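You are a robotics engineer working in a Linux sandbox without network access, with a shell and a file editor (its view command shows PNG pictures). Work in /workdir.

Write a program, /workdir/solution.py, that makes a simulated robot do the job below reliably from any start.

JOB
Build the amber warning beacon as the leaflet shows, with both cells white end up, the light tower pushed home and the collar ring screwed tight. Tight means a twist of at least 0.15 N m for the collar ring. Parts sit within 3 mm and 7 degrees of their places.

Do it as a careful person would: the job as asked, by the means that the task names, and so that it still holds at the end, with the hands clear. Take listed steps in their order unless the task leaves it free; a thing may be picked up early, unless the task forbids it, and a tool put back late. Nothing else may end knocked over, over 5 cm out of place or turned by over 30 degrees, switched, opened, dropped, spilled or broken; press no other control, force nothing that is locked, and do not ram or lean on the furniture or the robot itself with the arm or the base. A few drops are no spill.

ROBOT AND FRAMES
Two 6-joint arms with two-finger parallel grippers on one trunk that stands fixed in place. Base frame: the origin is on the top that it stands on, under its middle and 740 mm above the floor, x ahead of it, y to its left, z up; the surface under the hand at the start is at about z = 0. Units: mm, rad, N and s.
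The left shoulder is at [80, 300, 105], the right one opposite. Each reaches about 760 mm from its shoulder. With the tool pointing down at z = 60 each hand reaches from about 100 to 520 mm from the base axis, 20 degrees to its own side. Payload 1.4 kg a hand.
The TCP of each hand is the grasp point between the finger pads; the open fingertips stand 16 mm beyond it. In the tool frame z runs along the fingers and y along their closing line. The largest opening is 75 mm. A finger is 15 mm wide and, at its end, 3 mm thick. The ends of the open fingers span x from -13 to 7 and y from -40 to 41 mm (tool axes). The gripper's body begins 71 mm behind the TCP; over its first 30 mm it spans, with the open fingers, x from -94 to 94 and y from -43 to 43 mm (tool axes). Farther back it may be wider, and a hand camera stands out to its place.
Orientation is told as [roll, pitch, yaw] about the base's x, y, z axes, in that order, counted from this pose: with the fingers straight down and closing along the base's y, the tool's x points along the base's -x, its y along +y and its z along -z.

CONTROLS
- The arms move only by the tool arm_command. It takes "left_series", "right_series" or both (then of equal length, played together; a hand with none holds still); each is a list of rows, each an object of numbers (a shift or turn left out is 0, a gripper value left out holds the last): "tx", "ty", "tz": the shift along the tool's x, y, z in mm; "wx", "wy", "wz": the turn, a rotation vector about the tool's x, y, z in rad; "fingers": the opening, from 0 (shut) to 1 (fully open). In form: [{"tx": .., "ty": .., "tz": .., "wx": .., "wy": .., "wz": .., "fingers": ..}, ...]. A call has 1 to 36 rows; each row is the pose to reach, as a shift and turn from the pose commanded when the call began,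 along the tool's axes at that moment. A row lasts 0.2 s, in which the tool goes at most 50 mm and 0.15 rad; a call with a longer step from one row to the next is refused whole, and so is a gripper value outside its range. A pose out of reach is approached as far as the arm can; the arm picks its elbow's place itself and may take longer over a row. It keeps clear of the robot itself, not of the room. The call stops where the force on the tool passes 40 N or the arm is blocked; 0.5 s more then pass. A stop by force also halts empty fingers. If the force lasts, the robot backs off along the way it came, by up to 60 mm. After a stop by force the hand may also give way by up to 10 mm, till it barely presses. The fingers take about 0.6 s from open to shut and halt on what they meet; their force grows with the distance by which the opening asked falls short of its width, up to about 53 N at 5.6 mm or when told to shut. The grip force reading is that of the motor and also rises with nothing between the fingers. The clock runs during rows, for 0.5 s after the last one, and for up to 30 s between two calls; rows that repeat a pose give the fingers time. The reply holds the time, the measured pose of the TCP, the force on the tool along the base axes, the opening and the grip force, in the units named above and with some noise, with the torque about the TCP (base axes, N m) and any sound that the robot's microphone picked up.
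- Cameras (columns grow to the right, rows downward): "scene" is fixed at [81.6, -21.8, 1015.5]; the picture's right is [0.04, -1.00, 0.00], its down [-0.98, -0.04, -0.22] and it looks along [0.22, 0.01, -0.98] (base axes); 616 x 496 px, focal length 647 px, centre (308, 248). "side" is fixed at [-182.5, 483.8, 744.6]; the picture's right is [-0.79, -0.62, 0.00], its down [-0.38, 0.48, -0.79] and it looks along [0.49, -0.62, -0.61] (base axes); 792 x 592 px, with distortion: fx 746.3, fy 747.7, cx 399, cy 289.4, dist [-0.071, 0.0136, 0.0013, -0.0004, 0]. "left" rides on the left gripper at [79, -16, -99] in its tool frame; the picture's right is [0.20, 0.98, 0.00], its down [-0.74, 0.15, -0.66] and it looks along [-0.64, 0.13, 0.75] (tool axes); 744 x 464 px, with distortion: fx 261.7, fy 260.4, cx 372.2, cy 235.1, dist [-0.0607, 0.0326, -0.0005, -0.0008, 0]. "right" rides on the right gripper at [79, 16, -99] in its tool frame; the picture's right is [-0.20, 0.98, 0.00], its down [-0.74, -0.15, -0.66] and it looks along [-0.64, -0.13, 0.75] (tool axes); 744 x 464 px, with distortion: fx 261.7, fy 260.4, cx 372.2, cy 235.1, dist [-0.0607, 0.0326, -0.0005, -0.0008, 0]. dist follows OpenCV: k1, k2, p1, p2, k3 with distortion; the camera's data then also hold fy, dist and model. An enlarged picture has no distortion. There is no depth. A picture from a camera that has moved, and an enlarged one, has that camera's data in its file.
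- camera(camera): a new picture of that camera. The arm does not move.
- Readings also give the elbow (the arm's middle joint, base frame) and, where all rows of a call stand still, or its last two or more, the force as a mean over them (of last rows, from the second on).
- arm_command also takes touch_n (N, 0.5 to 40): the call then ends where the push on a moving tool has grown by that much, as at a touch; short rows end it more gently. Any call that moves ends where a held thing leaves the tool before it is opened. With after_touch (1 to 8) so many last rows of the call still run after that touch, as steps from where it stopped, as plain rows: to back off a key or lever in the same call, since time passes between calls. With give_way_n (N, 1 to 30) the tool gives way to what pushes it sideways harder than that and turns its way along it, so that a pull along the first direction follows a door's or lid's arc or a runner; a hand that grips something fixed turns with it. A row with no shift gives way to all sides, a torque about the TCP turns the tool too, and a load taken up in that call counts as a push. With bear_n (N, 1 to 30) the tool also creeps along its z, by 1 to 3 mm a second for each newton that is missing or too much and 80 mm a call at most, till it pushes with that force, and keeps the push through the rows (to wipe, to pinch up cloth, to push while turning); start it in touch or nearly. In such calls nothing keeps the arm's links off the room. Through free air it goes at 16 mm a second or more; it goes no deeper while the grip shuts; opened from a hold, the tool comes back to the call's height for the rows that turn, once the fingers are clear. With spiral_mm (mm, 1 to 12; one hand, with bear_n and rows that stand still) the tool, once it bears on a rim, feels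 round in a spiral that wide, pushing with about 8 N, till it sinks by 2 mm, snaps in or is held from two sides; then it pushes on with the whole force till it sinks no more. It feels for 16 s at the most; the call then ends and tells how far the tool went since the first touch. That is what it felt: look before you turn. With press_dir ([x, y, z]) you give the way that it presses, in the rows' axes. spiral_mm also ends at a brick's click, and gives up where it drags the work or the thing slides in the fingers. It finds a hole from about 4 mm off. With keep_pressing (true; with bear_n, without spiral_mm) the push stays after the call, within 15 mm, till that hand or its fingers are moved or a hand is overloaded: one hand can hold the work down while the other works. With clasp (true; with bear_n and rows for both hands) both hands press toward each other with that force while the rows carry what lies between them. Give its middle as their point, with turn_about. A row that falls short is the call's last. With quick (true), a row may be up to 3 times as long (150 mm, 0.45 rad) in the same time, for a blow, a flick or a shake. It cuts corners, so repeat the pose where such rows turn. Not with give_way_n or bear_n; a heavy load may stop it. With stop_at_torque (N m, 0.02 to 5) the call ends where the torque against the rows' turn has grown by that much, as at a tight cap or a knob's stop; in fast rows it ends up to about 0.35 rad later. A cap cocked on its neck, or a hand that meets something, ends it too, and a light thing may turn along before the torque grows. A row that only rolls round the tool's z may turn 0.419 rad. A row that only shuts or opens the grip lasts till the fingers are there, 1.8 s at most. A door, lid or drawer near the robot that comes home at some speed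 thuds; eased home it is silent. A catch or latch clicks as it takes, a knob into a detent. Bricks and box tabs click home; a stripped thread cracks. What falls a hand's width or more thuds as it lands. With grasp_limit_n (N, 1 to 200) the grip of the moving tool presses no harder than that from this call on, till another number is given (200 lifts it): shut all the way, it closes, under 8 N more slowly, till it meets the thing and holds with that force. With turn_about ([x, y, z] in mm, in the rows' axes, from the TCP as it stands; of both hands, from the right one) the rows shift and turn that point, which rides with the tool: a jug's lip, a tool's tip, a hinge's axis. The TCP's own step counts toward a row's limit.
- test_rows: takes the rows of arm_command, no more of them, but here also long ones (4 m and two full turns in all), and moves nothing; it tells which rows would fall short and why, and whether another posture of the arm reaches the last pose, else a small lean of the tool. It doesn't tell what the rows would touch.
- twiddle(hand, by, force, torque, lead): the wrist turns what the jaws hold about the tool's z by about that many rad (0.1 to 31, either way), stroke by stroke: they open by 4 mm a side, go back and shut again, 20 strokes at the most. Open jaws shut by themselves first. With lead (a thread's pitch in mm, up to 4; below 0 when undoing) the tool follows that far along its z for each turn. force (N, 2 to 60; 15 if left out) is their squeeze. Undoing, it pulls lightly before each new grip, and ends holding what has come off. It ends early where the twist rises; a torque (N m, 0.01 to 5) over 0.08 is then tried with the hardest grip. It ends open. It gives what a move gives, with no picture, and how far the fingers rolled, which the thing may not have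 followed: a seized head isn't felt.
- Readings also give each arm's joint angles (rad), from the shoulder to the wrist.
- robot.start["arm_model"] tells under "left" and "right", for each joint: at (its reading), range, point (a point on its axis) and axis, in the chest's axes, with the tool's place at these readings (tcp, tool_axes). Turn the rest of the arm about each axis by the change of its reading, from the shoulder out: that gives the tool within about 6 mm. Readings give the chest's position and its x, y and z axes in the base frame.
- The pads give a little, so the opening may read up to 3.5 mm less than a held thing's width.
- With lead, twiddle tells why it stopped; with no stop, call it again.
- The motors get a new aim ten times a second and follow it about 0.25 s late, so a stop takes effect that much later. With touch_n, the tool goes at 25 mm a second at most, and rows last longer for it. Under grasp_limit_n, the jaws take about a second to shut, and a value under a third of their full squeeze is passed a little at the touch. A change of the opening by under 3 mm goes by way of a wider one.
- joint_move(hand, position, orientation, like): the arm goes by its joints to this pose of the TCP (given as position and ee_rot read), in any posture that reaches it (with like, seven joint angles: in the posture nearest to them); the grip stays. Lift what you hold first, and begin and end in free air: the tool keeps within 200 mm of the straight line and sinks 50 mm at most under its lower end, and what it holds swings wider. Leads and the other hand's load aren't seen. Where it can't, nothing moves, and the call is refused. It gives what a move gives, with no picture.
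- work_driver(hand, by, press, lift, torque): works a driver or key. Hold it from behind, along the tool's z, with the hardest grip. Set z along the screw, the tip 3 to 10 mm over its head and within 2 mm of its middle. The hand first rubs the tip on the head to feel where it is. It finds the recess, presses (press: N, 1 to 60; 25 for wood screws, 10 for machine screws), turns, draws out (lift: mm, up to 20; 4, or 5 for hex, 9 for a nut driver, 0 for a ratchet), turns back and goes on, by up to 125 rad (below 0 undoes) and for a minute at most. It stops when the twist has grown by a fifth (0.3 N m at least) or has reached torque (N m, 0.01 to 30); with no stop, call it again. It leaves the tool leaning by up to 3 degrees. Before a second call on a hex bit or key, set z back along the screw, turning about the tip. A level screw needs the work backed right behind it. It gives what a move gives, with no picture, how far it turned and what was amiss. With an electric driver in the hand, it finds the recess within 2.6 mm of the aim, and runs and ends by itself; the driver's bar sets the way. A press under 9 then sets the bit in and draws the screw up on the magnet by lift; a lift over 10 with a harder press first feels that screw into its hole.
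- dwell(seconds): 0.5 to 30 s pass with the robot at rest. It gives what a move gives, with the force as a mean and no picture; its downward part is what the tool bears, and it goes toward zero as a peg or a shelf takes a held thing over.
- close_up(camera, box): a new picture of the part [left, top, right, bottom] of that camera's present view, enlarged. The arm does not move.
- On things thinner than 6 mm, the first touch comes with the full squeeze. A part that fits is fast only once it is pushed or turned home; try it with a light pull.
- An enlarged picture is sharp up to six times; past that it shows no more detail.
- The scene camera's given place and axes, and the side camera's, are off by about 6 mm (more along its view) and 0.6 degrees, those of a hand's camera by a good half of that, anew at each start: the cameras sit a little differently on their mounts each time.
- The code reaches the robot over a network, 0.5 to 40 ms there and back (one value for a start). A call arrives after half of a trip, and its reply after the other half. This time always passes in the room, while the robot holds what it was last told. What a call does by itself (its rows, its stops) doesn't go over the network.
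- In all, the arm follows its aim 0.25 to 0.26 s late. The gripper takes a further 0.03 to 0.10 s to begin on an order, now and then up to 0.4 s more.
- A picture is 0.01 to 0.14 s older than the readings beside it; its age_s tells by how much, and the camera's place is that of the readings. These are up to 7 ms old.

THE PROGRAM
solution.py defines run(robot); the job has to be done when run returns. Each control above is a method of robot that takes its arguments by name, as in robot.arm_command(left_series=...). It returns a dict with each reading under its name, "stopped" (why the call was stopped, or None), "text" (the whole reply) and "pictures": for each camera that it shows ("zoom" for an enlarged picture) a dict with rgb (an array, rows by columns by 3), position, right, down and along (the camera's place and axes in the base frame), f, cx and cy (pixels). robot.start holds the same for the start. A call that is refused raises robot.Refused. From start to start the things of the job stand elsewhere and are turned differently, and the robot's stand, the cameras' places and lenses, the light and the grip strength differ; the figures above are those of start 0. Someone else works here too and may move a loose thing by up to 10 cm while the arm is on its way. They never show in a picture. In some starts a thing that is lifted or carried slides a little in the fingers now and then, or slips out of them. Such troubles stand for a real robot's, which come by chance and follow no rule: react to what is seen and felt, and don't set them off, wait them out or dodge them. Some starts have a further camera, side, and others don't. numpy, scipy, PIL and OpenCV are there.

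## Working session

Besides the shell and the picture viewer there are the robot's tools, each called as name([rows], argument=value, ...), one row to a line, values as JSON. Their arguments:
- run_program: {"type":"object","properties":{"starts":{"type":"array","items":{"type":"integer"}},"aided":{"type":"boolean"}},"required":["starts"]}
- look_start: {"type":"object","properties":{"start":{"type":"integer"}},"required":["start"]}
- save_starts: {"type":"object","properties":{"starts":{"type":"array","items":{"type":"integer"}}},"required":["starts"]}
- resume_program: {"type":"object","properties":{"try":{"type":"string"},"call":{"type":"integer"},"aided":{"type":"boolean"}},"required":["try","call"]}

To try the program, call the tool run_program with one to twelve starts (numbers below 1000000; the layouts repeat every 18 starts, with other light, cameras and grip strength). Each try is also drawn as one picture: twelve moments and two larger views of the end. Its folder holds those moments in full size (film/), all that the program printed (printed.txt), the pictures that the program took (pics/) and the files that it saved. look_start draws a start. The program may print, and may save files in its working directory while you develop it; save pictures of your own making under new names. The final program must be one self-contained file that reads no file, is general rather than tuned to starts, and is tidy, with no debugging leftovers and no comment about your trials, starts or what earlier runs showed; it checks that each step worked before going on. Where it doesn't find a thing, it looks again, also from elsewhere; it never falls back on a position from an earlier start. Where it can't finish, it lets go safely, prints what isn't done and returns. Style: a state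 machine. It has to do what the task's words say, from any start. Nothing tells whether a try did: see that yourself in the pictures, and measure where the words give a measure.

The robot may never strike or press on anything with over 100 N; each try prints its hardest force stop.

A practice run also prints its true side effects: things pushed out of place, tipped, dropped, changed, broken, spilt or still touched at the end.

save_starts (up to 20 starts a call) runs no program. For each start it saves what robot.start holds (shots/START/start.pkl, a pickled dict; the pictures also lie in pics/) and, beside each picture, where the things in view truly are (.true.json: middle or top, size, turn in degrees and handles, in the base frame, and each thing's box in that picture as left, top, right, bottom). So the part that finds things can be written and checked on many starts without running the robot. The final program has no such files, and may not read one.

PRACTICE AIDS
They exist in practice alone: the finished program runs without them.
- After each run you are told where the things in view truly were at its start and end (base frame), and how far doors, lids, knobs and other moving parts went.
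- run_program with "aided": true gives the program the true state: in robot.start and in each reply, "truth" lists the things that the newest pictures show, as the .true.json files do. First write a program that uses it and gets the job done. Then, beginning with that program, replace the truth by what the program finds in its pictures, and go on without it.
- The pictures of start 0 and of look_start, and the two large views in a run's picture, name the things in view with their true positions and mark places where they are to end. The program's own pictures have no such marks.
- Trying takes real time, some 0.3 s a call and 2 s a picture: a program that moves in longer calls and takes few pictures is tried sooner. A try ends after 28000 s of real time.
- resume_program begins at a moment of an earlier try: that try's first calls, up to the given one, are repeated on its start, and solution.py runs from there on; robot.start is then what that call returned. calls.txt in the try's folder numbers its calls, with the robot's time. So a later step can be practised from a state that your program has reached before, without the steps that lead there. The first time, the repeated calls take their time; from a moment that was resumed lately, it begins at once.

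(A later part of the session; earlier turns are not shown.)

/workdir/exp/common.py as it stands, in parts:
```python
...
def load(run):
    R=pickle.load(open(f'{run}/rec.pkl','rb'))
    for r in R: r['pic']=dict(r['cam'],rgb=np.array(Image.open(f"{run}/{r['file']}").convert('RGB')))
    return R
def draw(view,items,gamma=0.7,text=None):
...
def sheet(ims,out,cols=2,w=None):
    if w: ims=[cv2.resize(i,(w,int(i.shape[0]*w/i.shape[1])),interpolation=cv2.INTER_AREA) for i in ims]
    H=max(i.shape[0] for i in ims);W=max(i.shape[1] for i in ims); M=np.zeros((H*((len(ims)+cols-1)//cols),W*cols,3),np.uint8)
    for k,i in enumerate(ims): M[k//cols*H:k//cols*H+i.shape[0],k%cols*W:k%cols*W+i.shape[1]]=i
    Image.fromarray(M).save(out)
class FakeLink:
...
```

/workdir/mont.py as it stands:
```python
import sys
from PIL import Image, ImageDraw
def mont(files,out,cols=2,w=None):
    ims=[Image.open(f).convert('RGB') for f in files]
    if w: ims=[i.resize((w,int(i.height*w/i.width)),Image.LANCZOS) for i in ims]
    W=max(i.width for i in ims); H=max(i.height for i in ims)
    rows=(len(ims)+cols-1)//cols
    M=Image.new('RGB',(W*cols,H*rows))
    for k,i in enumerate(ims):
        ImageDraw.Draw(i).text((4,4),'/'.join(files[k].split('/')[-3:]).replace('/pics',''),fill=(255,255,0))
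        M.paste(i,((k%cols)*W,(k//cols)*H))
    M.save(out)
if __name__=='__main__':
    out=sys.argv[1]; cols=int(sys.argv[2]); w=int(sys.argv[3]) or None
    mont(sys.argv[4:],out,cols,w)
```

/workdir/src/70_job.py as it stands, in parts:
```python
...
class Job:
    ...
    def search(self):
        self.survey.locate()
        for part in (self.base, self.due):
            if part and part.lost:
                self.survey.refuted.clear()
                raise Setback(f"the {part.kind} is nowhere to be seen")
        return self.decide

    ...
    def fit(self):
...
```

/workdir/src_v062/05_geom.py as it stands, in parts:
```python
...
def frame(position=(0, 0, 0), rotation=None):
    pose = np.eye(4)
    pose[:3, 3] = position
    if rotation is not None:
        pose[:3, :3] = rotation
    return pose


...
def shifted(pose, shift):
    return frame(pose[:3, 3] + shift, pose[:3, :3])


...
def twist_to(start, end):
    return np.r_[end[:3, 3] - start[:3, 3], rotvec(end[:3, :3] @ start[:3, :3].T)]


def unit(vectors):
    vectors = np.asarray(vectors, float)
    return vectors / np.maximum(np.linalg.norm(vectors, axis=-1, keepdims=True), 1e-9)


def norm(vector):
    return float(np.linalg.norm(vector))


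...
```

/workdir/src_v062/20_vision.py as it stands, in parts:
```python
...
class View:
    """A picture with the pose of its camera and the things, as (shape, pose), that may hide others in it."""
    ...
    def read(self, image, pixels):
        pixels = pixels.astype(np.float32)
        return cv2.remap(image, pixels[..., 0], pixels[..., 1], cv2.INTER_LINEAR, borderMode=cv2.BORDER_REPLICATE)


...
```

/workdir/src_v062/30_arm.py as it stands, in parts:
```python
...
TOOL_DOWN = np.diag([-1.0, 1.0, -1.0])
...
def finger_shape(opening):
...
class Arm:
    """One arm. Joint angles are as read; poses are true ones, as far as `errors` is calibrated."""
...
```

```bash
cd /workdir && cat src/20_vision.py src/35_calib.py; cat exp/common.py
```

```text
# ---------------------------------------------------------------- pictures and fitting

RAY_STEPS = np.r_[np.arange(0.6, 6, 0.6), np.arange(6, 36, 1.2), np.arange(36, 108, 3.0), np.arange(108, 220, 6.0)]
TURN_STEP = 12 * DEG
CUE_WEIGHTS = np.array(list(CUES.values()), np.float32)


def camera_pose(picture):
    axes = np.array([picture["right"], picture["down"], picture["along"]], float).T
    return frame(picture["position"], orthonormal(axes))


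class View:
    """A picture with the pose of its camera and the things, as (shape, pose), that may hide others in it."""

    def __init__(self, picture, pose=None, screens=()):
        self.rgb = picture["rgb"].astype(np.float32)
        self.logs = np.log(cv2.GaussianBlur(self.rgb, (0, 0), 1.0) + 12)
        self.size = np.array(self.rgb.shape[1::-1])
        self.pose = camera_pose(picture) if pose is None else pose
        self.focal = np.array([picture["f"], picture.get("fy", picture["f"])], float)
        self.centre = np.array([picture["cx"], picture["cy"]], float) - 0.5
        self.dist = np.array(picture.get("dist", np.zeros(5)), float)
        self.screens = list(screens)

    @property
    def eye(self):
        return self.pose[:3, 3]

    def project(self, points):
        local = apply(inverse(self.pose), points)
        flat = np.clip(local[..., :2] / np.maximum(local[..., 2:], 1e-3), -3, 3)
        square = (flat ** 2).sum(-1, keepdims=True)
        return flat * (1 + self.dist[0] * square + self.dist[1] * square ** 2) * self.focal + self.centre

    def on_plane(self, pixels, z):
        seen = flat = (np.asarray(pixels, float) - self.centre) / self.focal
        for _ in range(6):
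            square = (flat ** 2).sum(-1, keepdims=True)
            flat = seen / (1 + self.dist[0] * square + self.dist[1] * square ** 2)
        rays = np.concatenate([flat, np.ones_like(flat[..., :1])], -1) @ self.pose[:3, :3].T
        return self.eye + rays * (z - self.eye[2]) / np.minimum(rays[..., 2:], -1e-3)

    def scale(self, point):
        """Pixels per mm at a point."""
        return self.focal[0] / max(apply(inverse(self.pose), point)[2], 1.0)

    def holds(self, pixels, margin=3):
        return ((pixels > margin) & (pixels < self.size - 1 - margin)).all(-1)

    def hidden(self, points, screens):
        rays = points[:, None] + RAY_STEPS[:, None] * unit(self.eye - points)[:, None]
        covered = np.zeros(len(points), bool)
        for shape, pose in screens:
            covered |= (shape.distance(apply(inverse(pose), rays)) < -0.12).any(1)
        return covered

    def read(self, image, pixels):
        pixels = pixels.astype(np.float32)
        return cv2.remap(image, pixels[..., 0], pixels[..., 1], cv2.INTER_LINEAR, borderMode=cv2.BORDER_REPLICATE)


class Trace:
    """The points of a shape's edges that a view shows, with their places and normals in the picture."""

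    def __init__(self, view, shape, pose, chosen=None):
        points, tangents, sides, keep = shape.sample(apply(inverse(pose), view.eye))
        points = apply(pose, points)
        if chosen is None:
            chosen = np.flatnonzero(keep)
            chosen = chosen[~view.hidden(points[chosen], [(shape, pose)] + view.screens)]
        self.chosen, self.points, self.cues = chosen, points[chosen], shape.cues[chosen]
        self.pixels = view.project(self.points)
        ahead = unit(view.project(self.points + 0.1 * tangents[chosen] @ pose[:3, :3].T) - self.pixels)
        inward = view.project(self.points + 0.1 * unit(sides[chosen]) @ pose[:3, :3].T) - self.pixels
        normals = ahead[:, ::-1] * [1, -1]
        self.normals = normals * np.sign((normals * inward).sum(1))[:, None]


def find_edges(view, trace, reach):
    """For each traced point: how far along its normal the picture's edge lies, and how strong that edge is."""
    half = int(np.ceil(reach)) + 4
    offsets = np.arange(-half, half + 1)
    along = trace.normals[:, ::-1] * [1, -1]
    pixels = trace.pixels[:, None] + offsets[:, None] * trace.normals[:, None]
    colours = np.mean([view.read(view.rgb, pixels + k * along[:, None]) for k in (-2, -1, 0, 1, 2)], 0)
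    signal = (np.log(colours + 12) * CUE_WEIGHTS[trace.cues][:, None]).sum(-1)
    rise = 3 * ndimage.gaussian_filter1d(signal, 1.2, axis=1, order=1, mode="nearest")
    peaks = (rise >= np.roll(rise, 1, 1)) & (rise >= np.roll(rise, -1, 1)) & (np.abs(offsets) <= half - 4)
    merit = np.where(peaks, np.tanh(rise / 0.4), -1) * np.exp(-(offsets / reach) ** 2)
    best, rows = merit.argmax(1).clip(4, 2 * half - 4), np.arange(len(merit))
    window = colours[rows[:, None], best[:, None] + np.arange(-4, 5)]
    step = window[:, 6] - window[:, 2]
    slopes = np.maximum((np.diff(window, axis=1) * step[:, None]).sum(-1), 0) ** 2
    slopes *= [0.2, 0.8, 1, 1, 1, 1, 0.8, 0.2]
    fine = (slopes * np.arange(-3.5, 4)).sum(1) / np.maximum(slopes.sum(1), 1e-6)
    strength = np.where(merit[rows, best] > 0, rise[rows, best], 0) * view.holds(trace.pixels)
    return offsets[best] + fine, strength


class Fit:
    """A fitted pose, the share of edge points that were met, and the pose's information matrix."""

    def __init__(self, pose, quality=0.0, count=0, information=None):
        self.pose, self.quality, self.count = pose, quality, count
        self.information = np.zeros((6, 6)) if information is None else information


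def fit(view, shape, pose, spread, reach=2.0):
    """Draws a shape's edges onto those of the picture. `spread` tells how well the pose is known: six
    deviations (shift and turn, base axes) or their covariance; `reach` is the first search range in mm."""
    spread = np.asarray(spread, float)
    prior = np.diag(1 / spread ** 2) if spread.ndim == 1 else np.linalg.inv(spread)
    if not shape.period:
        prior[3:, 3:] += 1e6 * np.outer(pose[:3, 2], pose[:3, 2])
    scale, start, chosen = view.scale(pose[:3, 3]), pose, None
    ranges = np.geomspace(max(reach * scale, 2.5), max(0.3 * scale, 2.0), 7)
    for turn, span in enumerate(ranges):
        trace = Trace(view, shape, pose, None if turn in (0, 3) else chosen)
        chosen = trace.chosen
        if len(chosen) < 8:
            return Fit(start)
        gaps, strength = find_edges(view, trace, span)
        arms = trace.points - pose[:3, 3]
        moves = [np.broadcast_to(axis, arms.shape) for axis in np.eye(3)] + [np.cross(axis, arms) for axis in np.eye(3)]
        jacobian = np.stack([((view.project(trace.points + 1e-3 * move) - trace.pixels) * trace.normals).sum(1) / 1e-3
                             for move in moves], 1)
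        trust = np.clip((strength - 0.05) / 0.25, 0, 1)
        twist, drift = np.zeros(6), twist_to(start, pose)
        for width in np.geomspace(span, max(span / 4, 0.9), 5):
            weights = trust / (1 + ((gaps - jacobian @ twist) / width) ** 2) ** 2 / (2 * width) ** 2
            information = (jacobian.T * weights) @ jacobian
            twist = np.linalg.solve(information + prior, (jacobian.T * weights) @ gaps - prior @ drift)
        pose = nudged(pose, twist)
    met = (np.abs(gaps - jacobian @ twist) < max(0.22 * scale, 1.2)) & (strength > 0.12)
    shown = view.holds(trace.pixels)
    return Fit(pose, met.sum() / max(shown.sum(), 0.5 * len(shown), 24), int(met.sum()), information)


def search(view, shape, pose, radius, grain=1.5):
    """Slides a shape over the picture, by up to `radius` mm on the level; gives the best few (score, pose)."""
    trace = Trace(view, shape, pose)
    if len(trace.chosen) < 8:
        return [(-1.0, pose)]
    centre = trace.points.mean(0)
    scale = view.scale(centre)
    gap = max(grain * scale * 0.8, 1.0)
    steps = np.arange(-np.ceil(radius / grain), np.ceil(radius / grain) + 1) * grain
    shifts = np.array([(x, y, 0) for x in steps for y in steps if np.hypot(x, y) <= radius + 1e-6])
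    slides = view.project(centre + shifts) - view.project(centre)
    some = slice(None, None, max(1, len(trace.chosen) // 110))
    pixels, normals = trace.pixels[some] + slides[:, None], gap * trace.normals[some]
    contrast = view.read(view.logs, pixels + normals) - view.read(view.logs, pixels - normals)
    scores = (np.tanh((contrast * CUE_WEIGHTS[trace.cues[some]]).sum(-1) / 0.5) * view.holds(pixels)).mean(1)
    peaks = []
    while len(peaks) < 3 and scores.max() > -1:
        best = shifts[scores.argmax()]
        peaks.append((float(scores.max()), shifted(pose, best)))
        scores[np.linalg.norm(shifts - best, axis=1) < 2.1 * grain] = -1
    return peaks


def find(view, shape, pose, doubt):
    """Searches for a shape as far from `pose` as the covariance `doubt` allows, and fits it."""
    radius = 3 * np.sqrt(max(doubt[0, 0], doubt[1, 1]))
    period = 2 * np.pi if quarters_of(pose) == 1 else shape.period
    counts = np.minimum([2, 2, 3] * np.sqrt(np.diag(doubt)[3:]), [0.5, 0.5, period / 2]) // TURN_STEP
    rolls, pitches, yaws = (np.arange(-count, count + 1) * TURN_STEP for count in counts)
    turns = {*itertools.product(rolls, pitches, [0.0]), *itertools.product([0.0], [0.0], yaws)}
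    deeper = 0.08 * (pose[:3, 3] - view.eye)
    depths = 2 * np.sqrt(doubt[2, 2]) // norm(deeper)
    guesses = [nudged(pose, np.r_[k * deeper, turn]) for turn in sorted(turns) for k in np.arange(-depths, depths + 1)]
    found = [peak for guess in guesses for peak in search(view, shape, guess, radius, np.clip(radius / 10, 0.8, 2.5))]
    guesses = [guess for _, guess in sorted(found, key=first, reverse=True)[:1 + int(min(radius / 4, 4))]] + [pose]
    guesses = [fit(view, shape, guess, doubt, np.clip(radius / 5, 1.5, 3)).pose for guess in guesses]
    return max((fit(view, shape, guess, doubt, 1.0) for guess in guesses), key=lambda result: result.quality * result.count)


# ---------------------------------------------------------------- calibration

POSE_NOISE = np.r_[[0.7] * 3, [0.25 * DEG] * 3]
UNKNOWN = np.r_[[40.0] * 3, [0.5] * 3]


def fit_noise(result, eye):
    """The covariance of a fitted pose. Its distance from the eye hangs on the exact size of its outline."""
    depth = np.r_[0.004 * (result.pose[:3, 3] - eye), 0, 0, 0]
    return 4 * np.linalg.inv(result.information + np.diag(UNKNOWN ** -2.0)) + np.outer(depth, depth)


class Landmark:
    """A thing for as long as it stays put: its best pose, and the first guess with its deviations."""

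    def __init__(self, pose, spread):
        self.pose, self.guess, self.spread = pose, pose, np.asarray(spread, float)


class Calibration:
    """Finds the errors of both arms and the poses of landmarks from all that the hand cameras have seen."""

    def __init__(self, arms):
        self.arms, self.sightings, self.landmarks = arms, [], []
        self.covariance = None
        self.solve()

    def add(self, arm, landmark, result):
        if landmark not in self.landmarks:
            self.landmarks.append(landmark)
        pose = arm.pose
        lever = np.eye(6)
        lever[:3, 3:] = -cross_matrix(result.pose[:3, 3] - pose[:3, 3])
        noise = fit_noise(result, arm.camera[:3, 3]) + (lever * POSE_NOISE ** 2) @ lever.T
        self.sightings.append((arm, arm.joints, inverse(arm.camera) @ result.pose, np.linalg.inv(noise), landmark))
        self.solve()

    def columns(self, item):
        if item in self.arms:
            return 18 * self.arms.index(item) + np.arange(18)
        return 18 * len(self.arms) + 6 * self.landmarks.index(item) + np.arange(6)

    def solve(self):
        for turn in range(4 if len(self.sightings) < 12 else 2):
            size = 18 * len(self.arms) + 6 * len(self.landmarks)
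            normal, gradient = np.zeros((size, size)), np.zeros(size)

            def weigh(columns, jacobian, residual, weight):
                normal[np.ix_(columns, columns)] += jacobian.T @ weight @ jacobian
                gradient[columns] += jacobian.T @ weight @ residual

            for arm in self.arms:
                weigh(self.columns(arm), np.eye(18), arm.errors, np.diag(ARM_ERRORS ** -2.0))
                tip = arm.pose_at(arm.home)[:3, 3]
                weigh(self.columns(arm), arm.error_jacobian(arm.home, tip)[:3], tip - arm.chain(arm.home)[0][:3, 3],
                      np.eye(3) / 7.0 ** 2)
            for mark in self.landmarks:
                weigh(self.columns(mark), np.eye(6), twist_to(mark.guess, mark.pose), np.diag(mark.spread ** -2.0))
            for index, (arm, q, seen, weight, mark) in enumerate(self.sightings):
                pose = arm.pose_at(q) @ arm.mount @ seen
                residual = twist_to(mark.pose, pose)
                fresh = turn == 0 and index == len(self.sightings) - 1
                trust = 1.0 if fresh else 1 / (1 + residual @ weight @ residual / 16)
                weigh(np.r_[self.columns(arm), self.columns(mark)],
                      np.hstack([arm.error_jacobian(q, pose[:3, 3]), -np.eye(6)]), residual, trust * weight)
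            self.covariance = np.linalg.inv(normal)
            step = -self.covariance @ gradient
            for arm in self.arms:
                arm.errors = arm.errors + step[self.columns(arm)]
            for mark in self.landmarks:
                mark.pose = nudged(mark.pose, step[self.columns(mark)])

    def doubt(self, arm, landmark):
        """The covariance of a landmark's pose as this arm's camera will see it now."""
        jacobian, columns = arm.error_jacobian(arm.joints, landmark.pose[:3, 3]), self.columns(arm)
        own = np.diag(4 * POSE_NOISE ** 2)
        if landmark in self.landmarks:
            jacobian, columns = np.hstack([jacobian, -np.eye(6)]), np.r_[columns, self.columns(landmark)]
        else:
            own = own + np.diag(landmark.spread ** 2)
        return jacobian @ self.covariance[np.ix_(columns, columns)] @ jacobian.T + own


import sys,os,glob,pickle,json,time
from PIL import Image
for f in sorted(glob.glob('/workdir/src/[0-8]*.py')): exec(compile(open(f).read(),f,'exec'))
Part.disturbed=False; Planner.cramped=set()
np.set_printoptions(precision=2,suppress=True,linewidth=200)
def load(run):
    R=pickle.load(open(f'{run}/rec.pkl','rb'))
    for r in R: r['pic']=dict(r['cam'],rgb=np.array(Image.open(f"{run}/{r['file']}").convert('RGB')))
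    return R
def draw(view,items,gamma=0.7,text=None):
    im=(255*(view.rgb/255)**gamma).astype(np.uint8).copy()
    for shape,pose in items:
        t=Trace(view,shape,pose)
        if not len(t.chosen): continue
        sc=view.scale(pose[:3,3]); g,s=find_edges(view,t,max(.3*sc,2))
        for p,gg,ss in zip(t.pixels,g,s):
            ok=abs(gg)<max(.22*sc,1.2) and ss>.12
            cv2.circle(im,tuple(int(round(v*16)) for v in p),18,(0,255,0) if ok else (255,0,255),-1,cv2.LINE_AA,4)
    if text: cv2.putText(im,text,(4,im.shape[0]-8),0,.5,(255,255,0),1,cv2.LINE_AA)
    return im
def sheet(ims,out,cols=2,w=None):
    if w: ims=[cv2.resize(i,(w,int(i.shape[0]*w/i.shape[1])),interpolation=cv2.INTER_AREA) for i in ims]
    H=max(i.shape[0] for i in ims);W=max(i.shape[1] for i in ims); M=np.zeros((H*((len(ims)+cols-1)//cols),W*cols,3),np.uint8)
    for k,i in enumerate(ims): M[k//cols*H:k//cols*H+i.shape[0],k%cols*W:k%cols*W+i.shape[1]]=i
    Image.fromarray(M).save(out)
class FakeLink:
    def __init__(s,start=0): s.reply=pickle.load(open(f'/workdir/shots/{start}/start.pkl','rb'))
def state(path):
    link=FakeLink()
    class U(pickle.Unpickler):
        def persistent_load(s,i): return link if i[0]=='link' else globals()[i[1]] if i[0]=='cls' else SHAPES[i[1]]
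    H=U(open(path,'rb')).load(); link.reply={**link.reply,**getattr(H,'saved_reply',{})}; return H
def ps(p): return '%s yaw %.1f tilt %.1f'%(p[:3,3].round(1),yaw_of(p)/DEG,tilt_of(p)/DEG)
def get(H,kind): return next(p for p in H.world.parts if p.kind==kind)
def recs(run):
    R=pickle.load(open(f'/workdir/runs/{run}/rec.pkl','rb')); J={}
    files=sorted(glob.glob(f'/workdir/runs/{run}/pics/*_zoom.json'),key=lambda f:int(os.path.basename(f).split('_')[0])); ds=[json.load(open(f)) for f in files]; i=0
    for r in R:
        for j in range(i,len(ds)):
            if abs(ds[j]['f']-r['focal'][0])<.06 and abs(ds[j]['cx']-.5-r['centre'][0])<.06 and abs(ds[j]['cy']-.5-r['centre'][1])<.06: r['file']=files[j][:-5]+'.png'; r['data']=ds[j]; i=j+1; break
    return [r for r in R if 'file' in r]
def view_of(r,skip=()):
    v=View(dict(r['data'],rgb=np.array(Image.open(r['file']).convert('RGB'))),r['camera']); v.screens=[(Shape([],[Fingers(r['opening'],1.2)]),r['tool'])]; return v
```

```bash
cd /workdir && ls runs/062_start200/pics | head -30; ls runs/062_start200/pics/*zoom.png | sed -n 1,60p | tr '\n' ' '; head -50 runs/062_start200/calls.txt | cut -c1-150
```

```text
000_left.json
000_left.png
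000_right.json
000_right.png
000_scene.json
000_scene.png
000_side.json
000_side.png
001_zoom.json
001_zoom.png
002_zoom.json
002_zoom.png
003_scene.json
003_scene.png
004_zoom.json
004_zoom.png
005_zoom.json
005_zoom.png
006_zoom.json
006_zoom.png
007_zoom.json
007_zoom.png
008_zoom.json
008_zoom.png
009_zoom.json
009_zoom.png
010_side.json
010_side.png
013_scene.json
013_scene.png
runs/062_start200/pics/001_zoom.png runs/062_start200/pics/002_zoom.png runs/062_start200/pics/004_zoom.png runs/062_start200/pics/005_zoom.png runs/062_start200/pics/006_zoom.png runs/062_start200/pics/007_zoom.png runs/062_start200/pics/008_zoom.png runs/062_start200/pics/009_zoom.png runs/062_start200/pics/014_zoom.png runs/062_start200/pics/015_zoom.png runs/062_start200/pics/016_zoom.png runs/062_start200/pics/017_zoom.png runs/062_start200/pics/022_zoom.png runs/062_start200/pics/023_zoom.png runs/062_start200/pics/024_zoom.png runs/062_start200/pics/025_zoom.png runs/062_start200/pics/026_zoom.png runs/062_start200/pics/031_zoom.png runs/062_start200/pics/032_zoom.png runs/062_start200/pics/033_zoom.png runs/062_start200/pics/034_zoom.png runs/062_start200/pics/035_zoom.png runs/062_start200/pics/041_zoom.png runs/062_start200/pics/042_zoom.png runs/062_start200/pics/045_zoom.png runs/062_start200/pics/046_zoom.png runs/062_start200/pics/049_zoom.png runs/062_start200/pics/050_zoom.png runs/062_start200/pics/052_zoom.png runs/062_start200/pics/053_zoom.png runs/062_start200/pics/056_zoom.png runs/062_start200/pics/057_zoom.png runs/062_start200/pics/059_zoom.png runs/062_start200/pics/060_zoom.png runs/062_start200/pics/063_zoom.png runs/062_start200/pics/064_zoom.png runs/062_start200/pics/066_zoom.png runs/062_start200/pics/067_zoom.png runs/062_start200/pics/070_zoom.png runs/062_start200/pics/071_zoom.png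 runs/062_start200/pics/074_zoom.png runs/062_start200/pics/075_zoom.png runs/062_start200/pics/077_zoom.png runs/062_start200/pics/078_zoom.png runs/062_start200/pics/081_zoom.png runs/062_start200/pics/082_zoom.png runs/062_start200/pics/083_zoom.png runs/062_start200/pics/085_zoom.png runs/062_start200/pics/086_zoom.png runs/062_start200/pics/089_zoom.png runs/062_start200/pics/090_zoom.png runs/062_start200/pics/091_zoom.png runs/062_start200/pics/093_zoom.png runs/062_start200/pics/094_zoom.png runs/062_start200/pics/097_zoom.png runs/062_start200/pics/098_zoom.png runs/062_start200/pics/100_zoom.png runs/062_start200/pics/101_zoom.png runs/062_start200/pics/104_zoom.png runs/062_start200/pics/105_zoom.png 1 0.1 s close_up
2 0.3 s close_up
3 0.4 s camera
4 0.7 s close_up
5 0.7 s close_up
6 0.8 s close_up
7 0.8 s close_up
8 0.9 s close_up
9 0.9 s close_up
10 30.9 s camera
11 34.7 s arm_command
12 34.8 s camera
13 35.1 s close_up
14 35.2 s close_up
15 35.2 s close_up
16 35.2 s close_up
17 52.1 s camera
18 55.6 s arm_command
19 55.6 s camera
20 56.0 s close_up
21 56.0 s close_up
22 56.0 s close_up
23 56.1 s close_up
24 56.1 s close_up
25 67.7 s camera
26 70.6 s arm_command
27 70.6 s camera
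28 70.9 s close_up
29 70.9 s close_up
30 71.0 s close_up
31 71.0 s close_up
32 71.0 s close_up
33 73.0 s camera
34 76.5 s arm_command
35 79.1 s arm_command
36 80.8 s arm_command
37 80.8 s close_up
38 80.9 s close_up
39 86.9 s arm_command
40 86.9 s close_up
41 87.0 s close_up
42 91.9 s arm_command
43 91.9 s close_up
44 92.1 s close_up
45 95.2 s arm_command
46 95.3 s close_up
47 95.4 s close_up
48 97.6 s arm_command
49 97.7 s close_up
50 97.8 s close_up
```

```bash
cd /workdir && P=runs/062_start200/pics; python mont.py pics/m1.png 3 500 $P/000_right.png $P/001_zoom.png $P/002_zoom.png $P/041_zoom.png $P/045_zoom.png $P/049_zoom.png; cat $P/000_right.json; cat $P/001_zoom.json; cat exp/dev.py | head -90
```

```text
{"position": [321.3, -280.0, 221.2], "right": [0.2033, 0.9791, -0.0062], "down": [0.7631, -0.1545, 0.6275], "along": [0.6134, -0.1323, -0.7786], "f": 261.7, "cx": 372.2, "cy": 235.1, "fy": 260.4, "dist": [-0.0607, 0.0326, -0.0005, -0.0008, 0], "model": "radial", "age_s": 0.117}{"position": [321.3, -279.8, 221.2], "right": [0.2028, 0.9792, -0.0061], "down": [0.7632, -0.1541, 0.6275], "along": [0.6135, -0.1319, -0.7786], "f": 800.1, "cx": 373.6, "cy": 221.5, "age_s": 0.1}# ---- practice hooks
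import os, pickle, time, sys, traceback
from PIL import Image
np.set_printoptions(precision=2, suppress=True, linewidth=220)
LOG = open('log.txt', 'w'); DEV = dict(n=0, calls=0, t=0.0, views=[], link=None, rec=[])
os.makedirs('my', exist_ok=True)
class TooLong(Exception): pass
def log(*a): print('[%d %.0fs]' % (DEV['calls'], DEV['t']), *a, file=LOG, flush=True)
def tw(t): return '%s %s' % (np.asarray(t[:3]).round(2), (np.asarray(t[3:]) / DEG).round(1))
def ps(p): return '%s yaw %.1f tilt %.1f' % (p[:3, 3].round(1), yaw_of(p) / DEG, tilt_of(p) / DEG)
class Counting:
    def __init__(s, robot): s.robot = robot; s.start = robot.start; s.Refused = robot.Refused
    def __getattr__(s, name):
        f = getattr(s.robot, name)
        def call(**k):
            r = f(**k); DEV['calls'] += 1; DEV['t'] = r.get('time_s', DEV['t'])
            if DEV['t'] > 1500: raise TooLong()
            if 'truth' in r: DEV['truth'] = r['truth']
            if name not in ('camera', 'close_up'):
                side = k.get('hand') or ('left' if 'left_series' in k else 'right')
                extra = {a: b for a, b in k.items() if not a.endswith('series')}
                txt = [l for l in r['text'].split('\n') if l and not l.startswith(('left_', 'right_', 'chest', 'time_s', 'truth', 'head pan')) and 'joints allow' not in l]
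                log('  ', name[:3], side[0], len(k.get(side + '_series', [])), extra or '', 'F', r[side + '_force'], 'T', r[side + '_torque'], 'w', r[side + '_width'], r[side + '_gripper_force'], r['stopped'] or '', ' | '.join(txt)[:400])
            return r
        return call
def overlay(view, items, text):
    im = (255 * (view.rgb / 255) ** 0.7).astype(np.uint8).copy()
    for shape, pose, screens in items:
        view.screens = screens; t = Trace(view, shape, pose)
        if not len(t.chosen): continue
        sc = view.scale(pose[:3, 3]); g, s = find_edges(view, t, max(.3 * sc, 2))
        for p, gg, ss in zip(t.pixels, g, s):
            ok = abs(gg) < max(.22 * sc, 1.2) and ss > .12
            cv2.circle(im, tuple(int(round(v * 16)) for v in p), 18, (0, 255, 0) if ok else (255, 0, 255), -1, cv2.LINE_AA, 4)
    cv2.putText(im, text, (4, im.shape[0] - 8), 0, .5, (255, 255, 0), 1, cv2.LINE_AA)
    return im
_find = find
def find(view, shape, pose, doubt):
    r = _find(view, shape, pose, doubt); kind = next((k for k, v in SHAPES.items() if v.edges[0] is shape.edges[0]), '?')
    DEV['views'].append((view, shape, r, list(view.screens), kind, pose, doubt))
    return r
_look = Hands.look
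def look(self, arm, *parts, **k):
    DEV['views'] = []; q = arm.joints; tool = arm.pose; out = _look(self, arm, *parts, **k); V = DEV['views']
    name = '%03d_%s' % (DEV['calls'], '_'.join(p.kind for p in parts)); view = V[0][0]
    Image.fromarray(overlay(view, [(v[1], v[2].pose, v[3]) for v in V], name + ' ' + ' '.join('%.2f' % v[2].quality for v in V))).save('my/%s.jpg' % name, quality=85)
    DEV['rec'].append(dict(name=name, side=arm.side, q=q, tool=tool, opening=arm.opening, camera=view.pose, focal=view.focal, centre=view.centre, held=arm.held and arm.held.kind,
                           fits=[dict(kind=v[4], pose=v[2].pose, quality=v[2].quality, expected=v[5], doubt=v[6]) for v in V], world=[(p.kind, p.pose, p.fitted) for p in self.world.parts]))
    for v in V: log('look', v[4], 'q %.2f n %d' % (v[2].quality, v[2].count), 'moved', tw(twist_to(v[5], v[2].pose)), 'sd', np.sqrt(np.diag(v[6]))[:3].round(1), '->', ps(v[2].pose))
    return out
Hands.look = look
def wrap(cls, name, show=None):
    f = getattr(cls, name)
    def g(self, *a, **k):
        log(name.upper(), *[getattr(x, 'kind', None) or getattr(x, 'side', None) or (x if isinstance(x, (int, float, str)) else '') for x in a])
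        t0 = time.process_time(); r = f(self, *a, **k)
        if show: log(name, '=>', show(self, r), 'cpu %.1f' % (time.process_time() - t0))
        return r
    setattr(cls, name, g)
def dump(obj, tag):
    class P(pickle.Pickler):
        def persistent_id(s, o):
            if o is obj.hands.link: return ('link',)
            if isinstance(o, type) and o.__name__ in globals() and globals()[o.__name__] is o: return ('cls', o.__name__)
            if isinstance(o, Shape):
                for k, v in SHAPES.items():
                    if v is o: return ('shape', k)
    obj.saved_reply = {k: v for k, v in obj.hands.link.reply.items() if k != 'pictures'}
    keep = obj.survey.views, obj.survey.finds, obj.setback; obj.survey.views, obj.survey.finds, obj.setback = [], [], None
    with open('state_%d.pkl' % DEV['calls'], 'wb') as f: P(f).dump(obj)
    obj.survey.views, obj.survey.finds, obj.setback = keep
    log('STATE', DEV['calls'], tag)
def undump(path, link):
    class U(pickle.Unpickler):
        def persistent_load(s, i): return link if i[0] == 'link' else globals()[i[1]] if i[0] == 'cls' else SHAPES[i[1]]
    DEV['calls'] = int(path.split('_')[-1][:-4])
    job = U(open(path, 'rb')).load()
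    for arm in job.world.arms: arm.__dict__.setdefault('trail', [arm.idle]); arm.__dict__.setdefault('fell_short', False)
    return job
def shot(link, tag, P=None, half=40, cams=('side', 'scene')):
    for cam in cams:
        pic = link.camera(cam)
        if P is not None:
            v = View(pic); u = v.project(np.array(P, float)); h = max(half * v.scale(np.array(P, float)), v.size[1] / 12); w = h * v.size[0] / v.size[1]
            pic = link.close_up(cam, [u[0] - w, u[1] - h, u[0] + w, u[1] + h])
        Image.fromarray(pic['rgb']).save('my/%03d_%s_%s.png' % (DEV['calls'], tag, cam))
for n in ('pick', 'insert', 'align', 'put_down', 'inspect', 'calibrate', 'centre_seal', 'straddle'): wrap(Hands, n)
wrap(Hands, 'press_home', lambda s, r: r)
wrap(Arm, 'find_fingers', lambda s, r: (len(s.mount_fixes), s.mount_fixes and tw(s.mount_fixes[-1])))
wrap(Hands, 'unseat'); wrap(Planner, 'unseating', lambda s, r: showplan(r)); wrap(Hands, 'enter'); wrap(Planner, 'righting', lambda s, r: showplan(r)); wrap(Hands, 'press_on')
```

View /workdir/pics/m1.png

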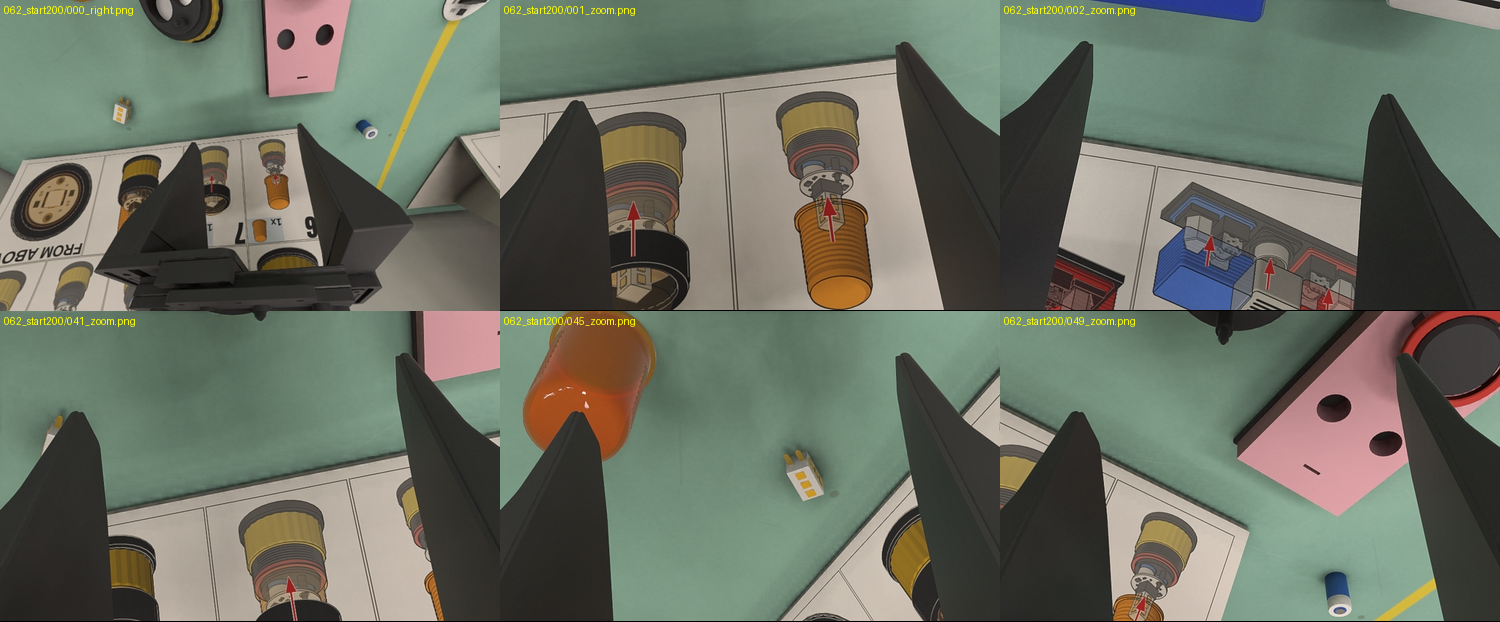

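```bash
cd /workdir && cat > exp/f1.py <<'E'
exec(open('/workdir/exp/common.py').read())
def finger_views(run):
    """all zooms that are finger pictures: the given camera pose relative to tool is constant"""
    out=[]
    for f in sorted(glob.glob(f'/workdir/runs/{run}/pics/*_zoom.json'),key=lambda f:int(os.path.basename(f).split('_')[0])):
        d=json.load(open(f)); out.append((f,d))
    return out
run=sys.argv[1]
link=FakeLink(0)
ims=[]
for side,name in (('right','001'),('left','002'),('right','045'),('right','049')):
    arm=Arm(link,side)
    d=json.load(open(f'runs/{run}/pics/{name}_zoom.json'))
    pic=dict(d,rgb=np.array(Image.open(f'runs/{run}/pics/{name}_zoom.png').convert('RGB')))
    pose=frame([400,0,100],TOOL_DOWN); cam=pose@arm.given_mount
    view=View(pic,cam); shape=finger_shape(74.9)
    spread = np.r_[[5.0] * 3, [0.006] * 3]
    s=search(view, shape, pose, 9, 1.0)
    print([(round(a,2),(p[:3,3]-pose[:3,3])) for a,p in s])
    r = fit(view, shape, s[0][1], spread, 3.0); print(r.quality,twist_to(pose,r.pose)*[1,1,1,57,57,57])
    r = fit(view, shape, r.pose, spread, 1.0); print(r.quality,twist_to(pose,r.pose)*[1,1,1,57,57,57])
    ims.append(draw(view,[(shape,r.pose)],text=f'{side} {name} {r.quality:.2f}'))
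    for sp in (0.012,0.02,0.04):
        spread = np.r_[[5.0] * 3, [sp] * 3]
        r = fit(view, shape, s[0][1], spread, 3.0); r = fit(view, shape, r.pose, spread, 1.0); print('  ',sp,r.quality,twist_to(pose,r.pose)*[1,1,1,57,57,57])
sheet(ims,'pics/m1.png',2)
E
python exp/f1.py 062_start200
```

```text
[(0.37, array([ 1., -1.,  0.])), (0.3, array([-7., -1.,  0.])), (0.29, array([-3., -5.,  0.]))]
0.4260869565217391 [-0.28 -1.43 -0.55  0.14  0.05 -0.13]
0.391304347826087 [-0.25 -1.38 -0.65  0.22  0.08 -0.23]
   0.012 0.4260869565217391 [-0.24 -1.33 -0.83  0.28  0.08 -0.44]
   0.02 0.4473684210526316 [-0.22 -1.28 -0.79  0.17  0.19 -0.56]
   0.04 0.42105263157894735 [-0.02 -0.97 -0.87 -0.31  1.38 -1.33]
[(0.77, array([ 2., -4.,  0.])), (0.53, array([-1., -4.,  0.])), (0.5, array([ 5., -3.,  0.]))]
0.9826086956521739 [ 1.84 -4.56 -0.69 -0.1   0.13  0.14]
0.9826086956521739 [ 1.85 -4.58 -0.71 -0.09  0.18  0.19]
   0.012 0.9739130434782609 [ 1.86 -4.6  -0.73 -0.06  0.2   0.25]
   0.02 0.9826086956521739 [ 1.86 -4.6  -0.74 -0.04  0.21  0.27]
   0.04 0.9739130434782609 [ 1.86 -4.61 -0.74 -0.04  0.21  0.28]
[(0.37, array([ 0., -2.,  0.])), (0.33, array([ 2., -1.,  0.])), (0.32, array([-3., -5.,  0.]))]
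0.39823008849557523 [-1.13 -1.65  1.1   0.14  0.05 -0.14]
0.4375 [-1.47 -1.74  1.54  0.23  0.08 -0.22]
   0.012 0.44642857142857145 [-1.42 -1.7   1.17  0.34  0.08 -0.4 ]
   0.02 0.42857142857142855 [-1.43 -1.67  1.15  0.29  0.16 -0.53]
   0.04 0.47368421052631576 [-0.52 -1.08  0.44 -0.66  2.37 -1.37]
[(0.35, array([-3., -5.,  0.])), (0.33, array([-7., -1.,  0.])), (0.33, array([-1., -6.,  0.]))]
0.9428571428571428 [-5.55 -3.06  9.12  0.11  0.07 -0.11]
0.9428571428571428 [-5.56 -3.05  9.14  0.12  0.1  -0.13]
   0.012 0.9428571428571428 [-5.55 -3.04  9.13  0.09  0.15 -0.17]
   0.02 0.9428571428571428 [-5.55 -3.04  9.13  0.08  0.17 -0.17]
   0.04 0.9428571428571428 [-5.55 -3.04  9.13  0.08  0.17 -0.17]
```

View /workdir/pics/m1.png

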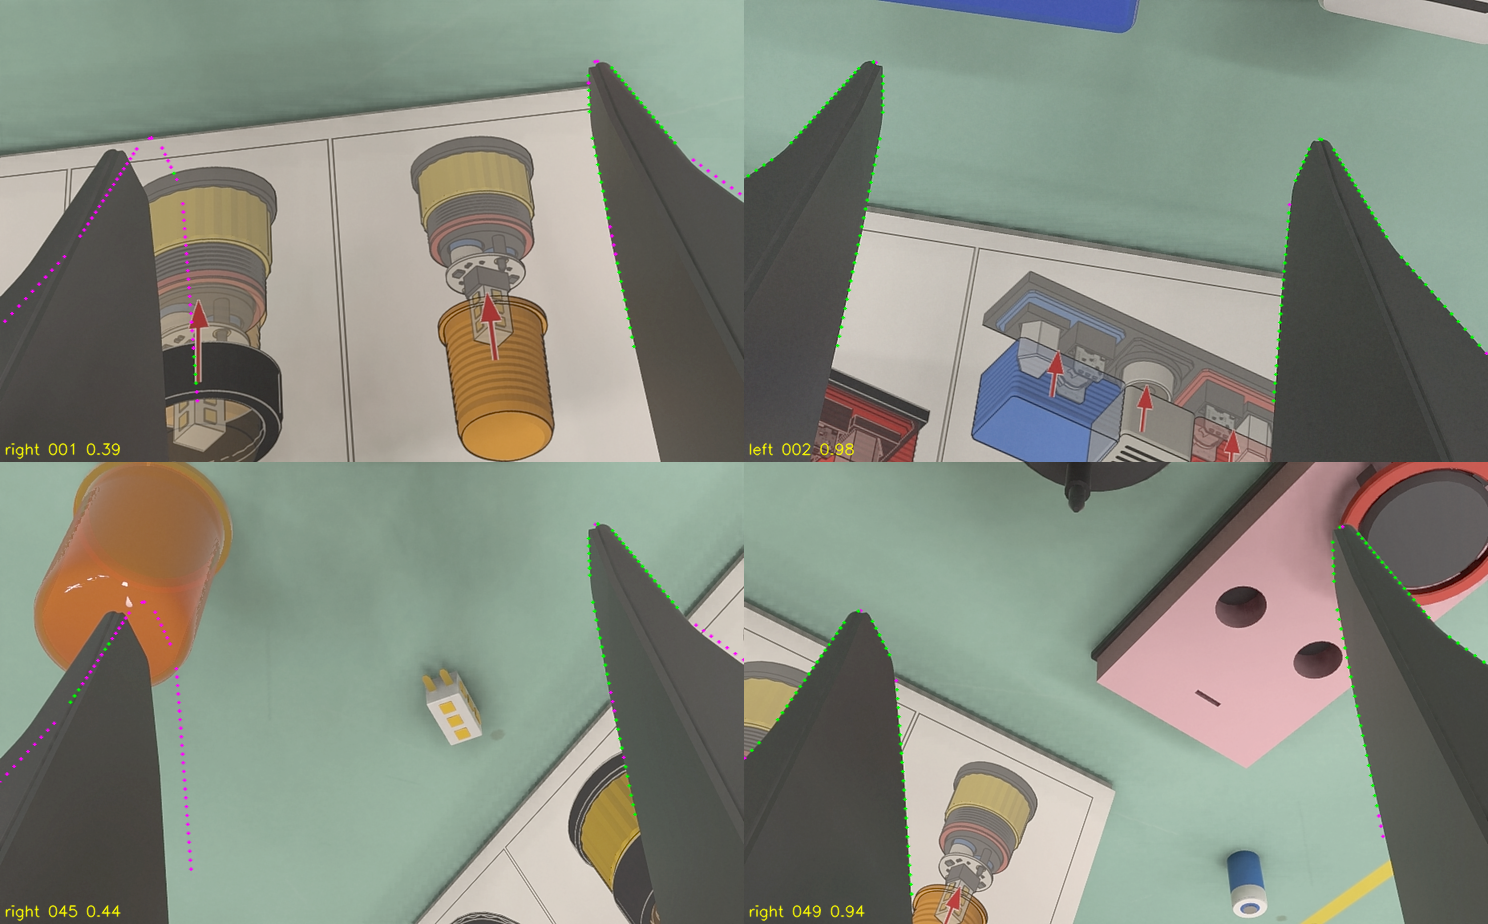

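```bash
cd /workdir && cat > exp/f2.py <<'E'
exec(open('/workdir/exp/common.py').read())
link=FakeLink(0); arms={s:Arm(link,s) for s in ('right','left')}
runs=[r for p in ('042','043','046','058','062') for r in sorted(glob.glob(f'runs/{p}_start*'))]
res=[]
for run in runs:
  for side,name in (('right','001'),('left','002')):
    arm=arms[side]
    d=json.load(open(f'{run}/pics/{name}_zoom.json'))
    pic=dict(d,rgb=np.array(Image.open(f'{run}/pics/{name}_zoom.png').convert('RGB')))
    pose=frame([400,0,100],TOOL_DOWN); cam=pose@arm.given_mount
    view=View(pic,cam); shape=finger_shape(74.9)
    spread = np.r_[[5.0] * 3, [0.006] * 3]
    s=search(view, shape, pose, 9, 1.0)
    r0 = fit(view, shape, s[0][1], spread, 3.0); r0 = fit(view, shape, r0.pose, spread, 1.0)
    t=time.process_time()
    nearer=unit(view.eye-pose[:3,3])
    g=max((search(view, shape, shifted(pose,k*nearer), 14, 1.2)[0] for k in np.arange(-21,22,3.0)),key=first)
    r = fit(view, shape, g[1], spread, 3.0); r = fit(view, shape, r.pose, spread, 1.0)
    d=r.pose[:3,3]-pose[:3,3]
    res.append((r0.quality,r.quality,d@nearer,norm(d-(d@nearer)*nearer),g[0],time.process_time()-t))
    if r0.quality<0.85 or r.quality<0.85: print(run,side,np.array(res[-1]))
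res=np.array(res); print(len(res),res.mean(0),res.std(0),res.min(0),res.max(0))
E
python exp/f2.py
```

```text
runs/042_start153 right [0.52 0.92 8.61 2.06 0.65 0.21]
runs/042_start163 left [ 0.83  0.83 -1.84  4.21  0.6   0.23]
runs/043_start157 left [ 0.96  0.63 -2.33  5.85  0.74  0.23]
runs/043_start161 right [ 0.75  0.75 -1.77  4.49  0.41  0.22]
runs/043_start168 right [  0.74   0.37 -11.68   7.49   0.43   0.23]
runs/046_start179 right [0.79 0.79 5.56 2.58 0.49 0.23]
runs/058_start183 right [ 0.82  0.82 -2.08  4.17  0.56  0.22]
runs/058_start186 right [  0.51   0.37 -11.7    7.66   0.42   0.22]
runs/058_start193 left [0.66 0.95 3.28 2.99 0.72 0.24]
runs/062_start197 right [0.76 0.77 3.51 1.46 0.5  0.22]
runs/062_start197 left [0.52 0.99 7.99 2.52 0.71 0.22]
runs/062_start200 right [ 0.39  0.9  10.3   4.49  0.62  0.24]
runs/062_start201 right [0.83 0.83 0.46 5.51 0.57 0.22]
runs/062_start204 right [  0.71   0.34 -15.92   6.38   0.46   0.22]
108 [0.92 0.93 0.14 3.51 0.7  0.23] [0.11 0.11 4.43 1.63 0.08 0.01] [  0.39   0.34 -15.92   0.52   0.41   0.21] [ 1.    1.   10.3   9.08  0.83  0.25]
```

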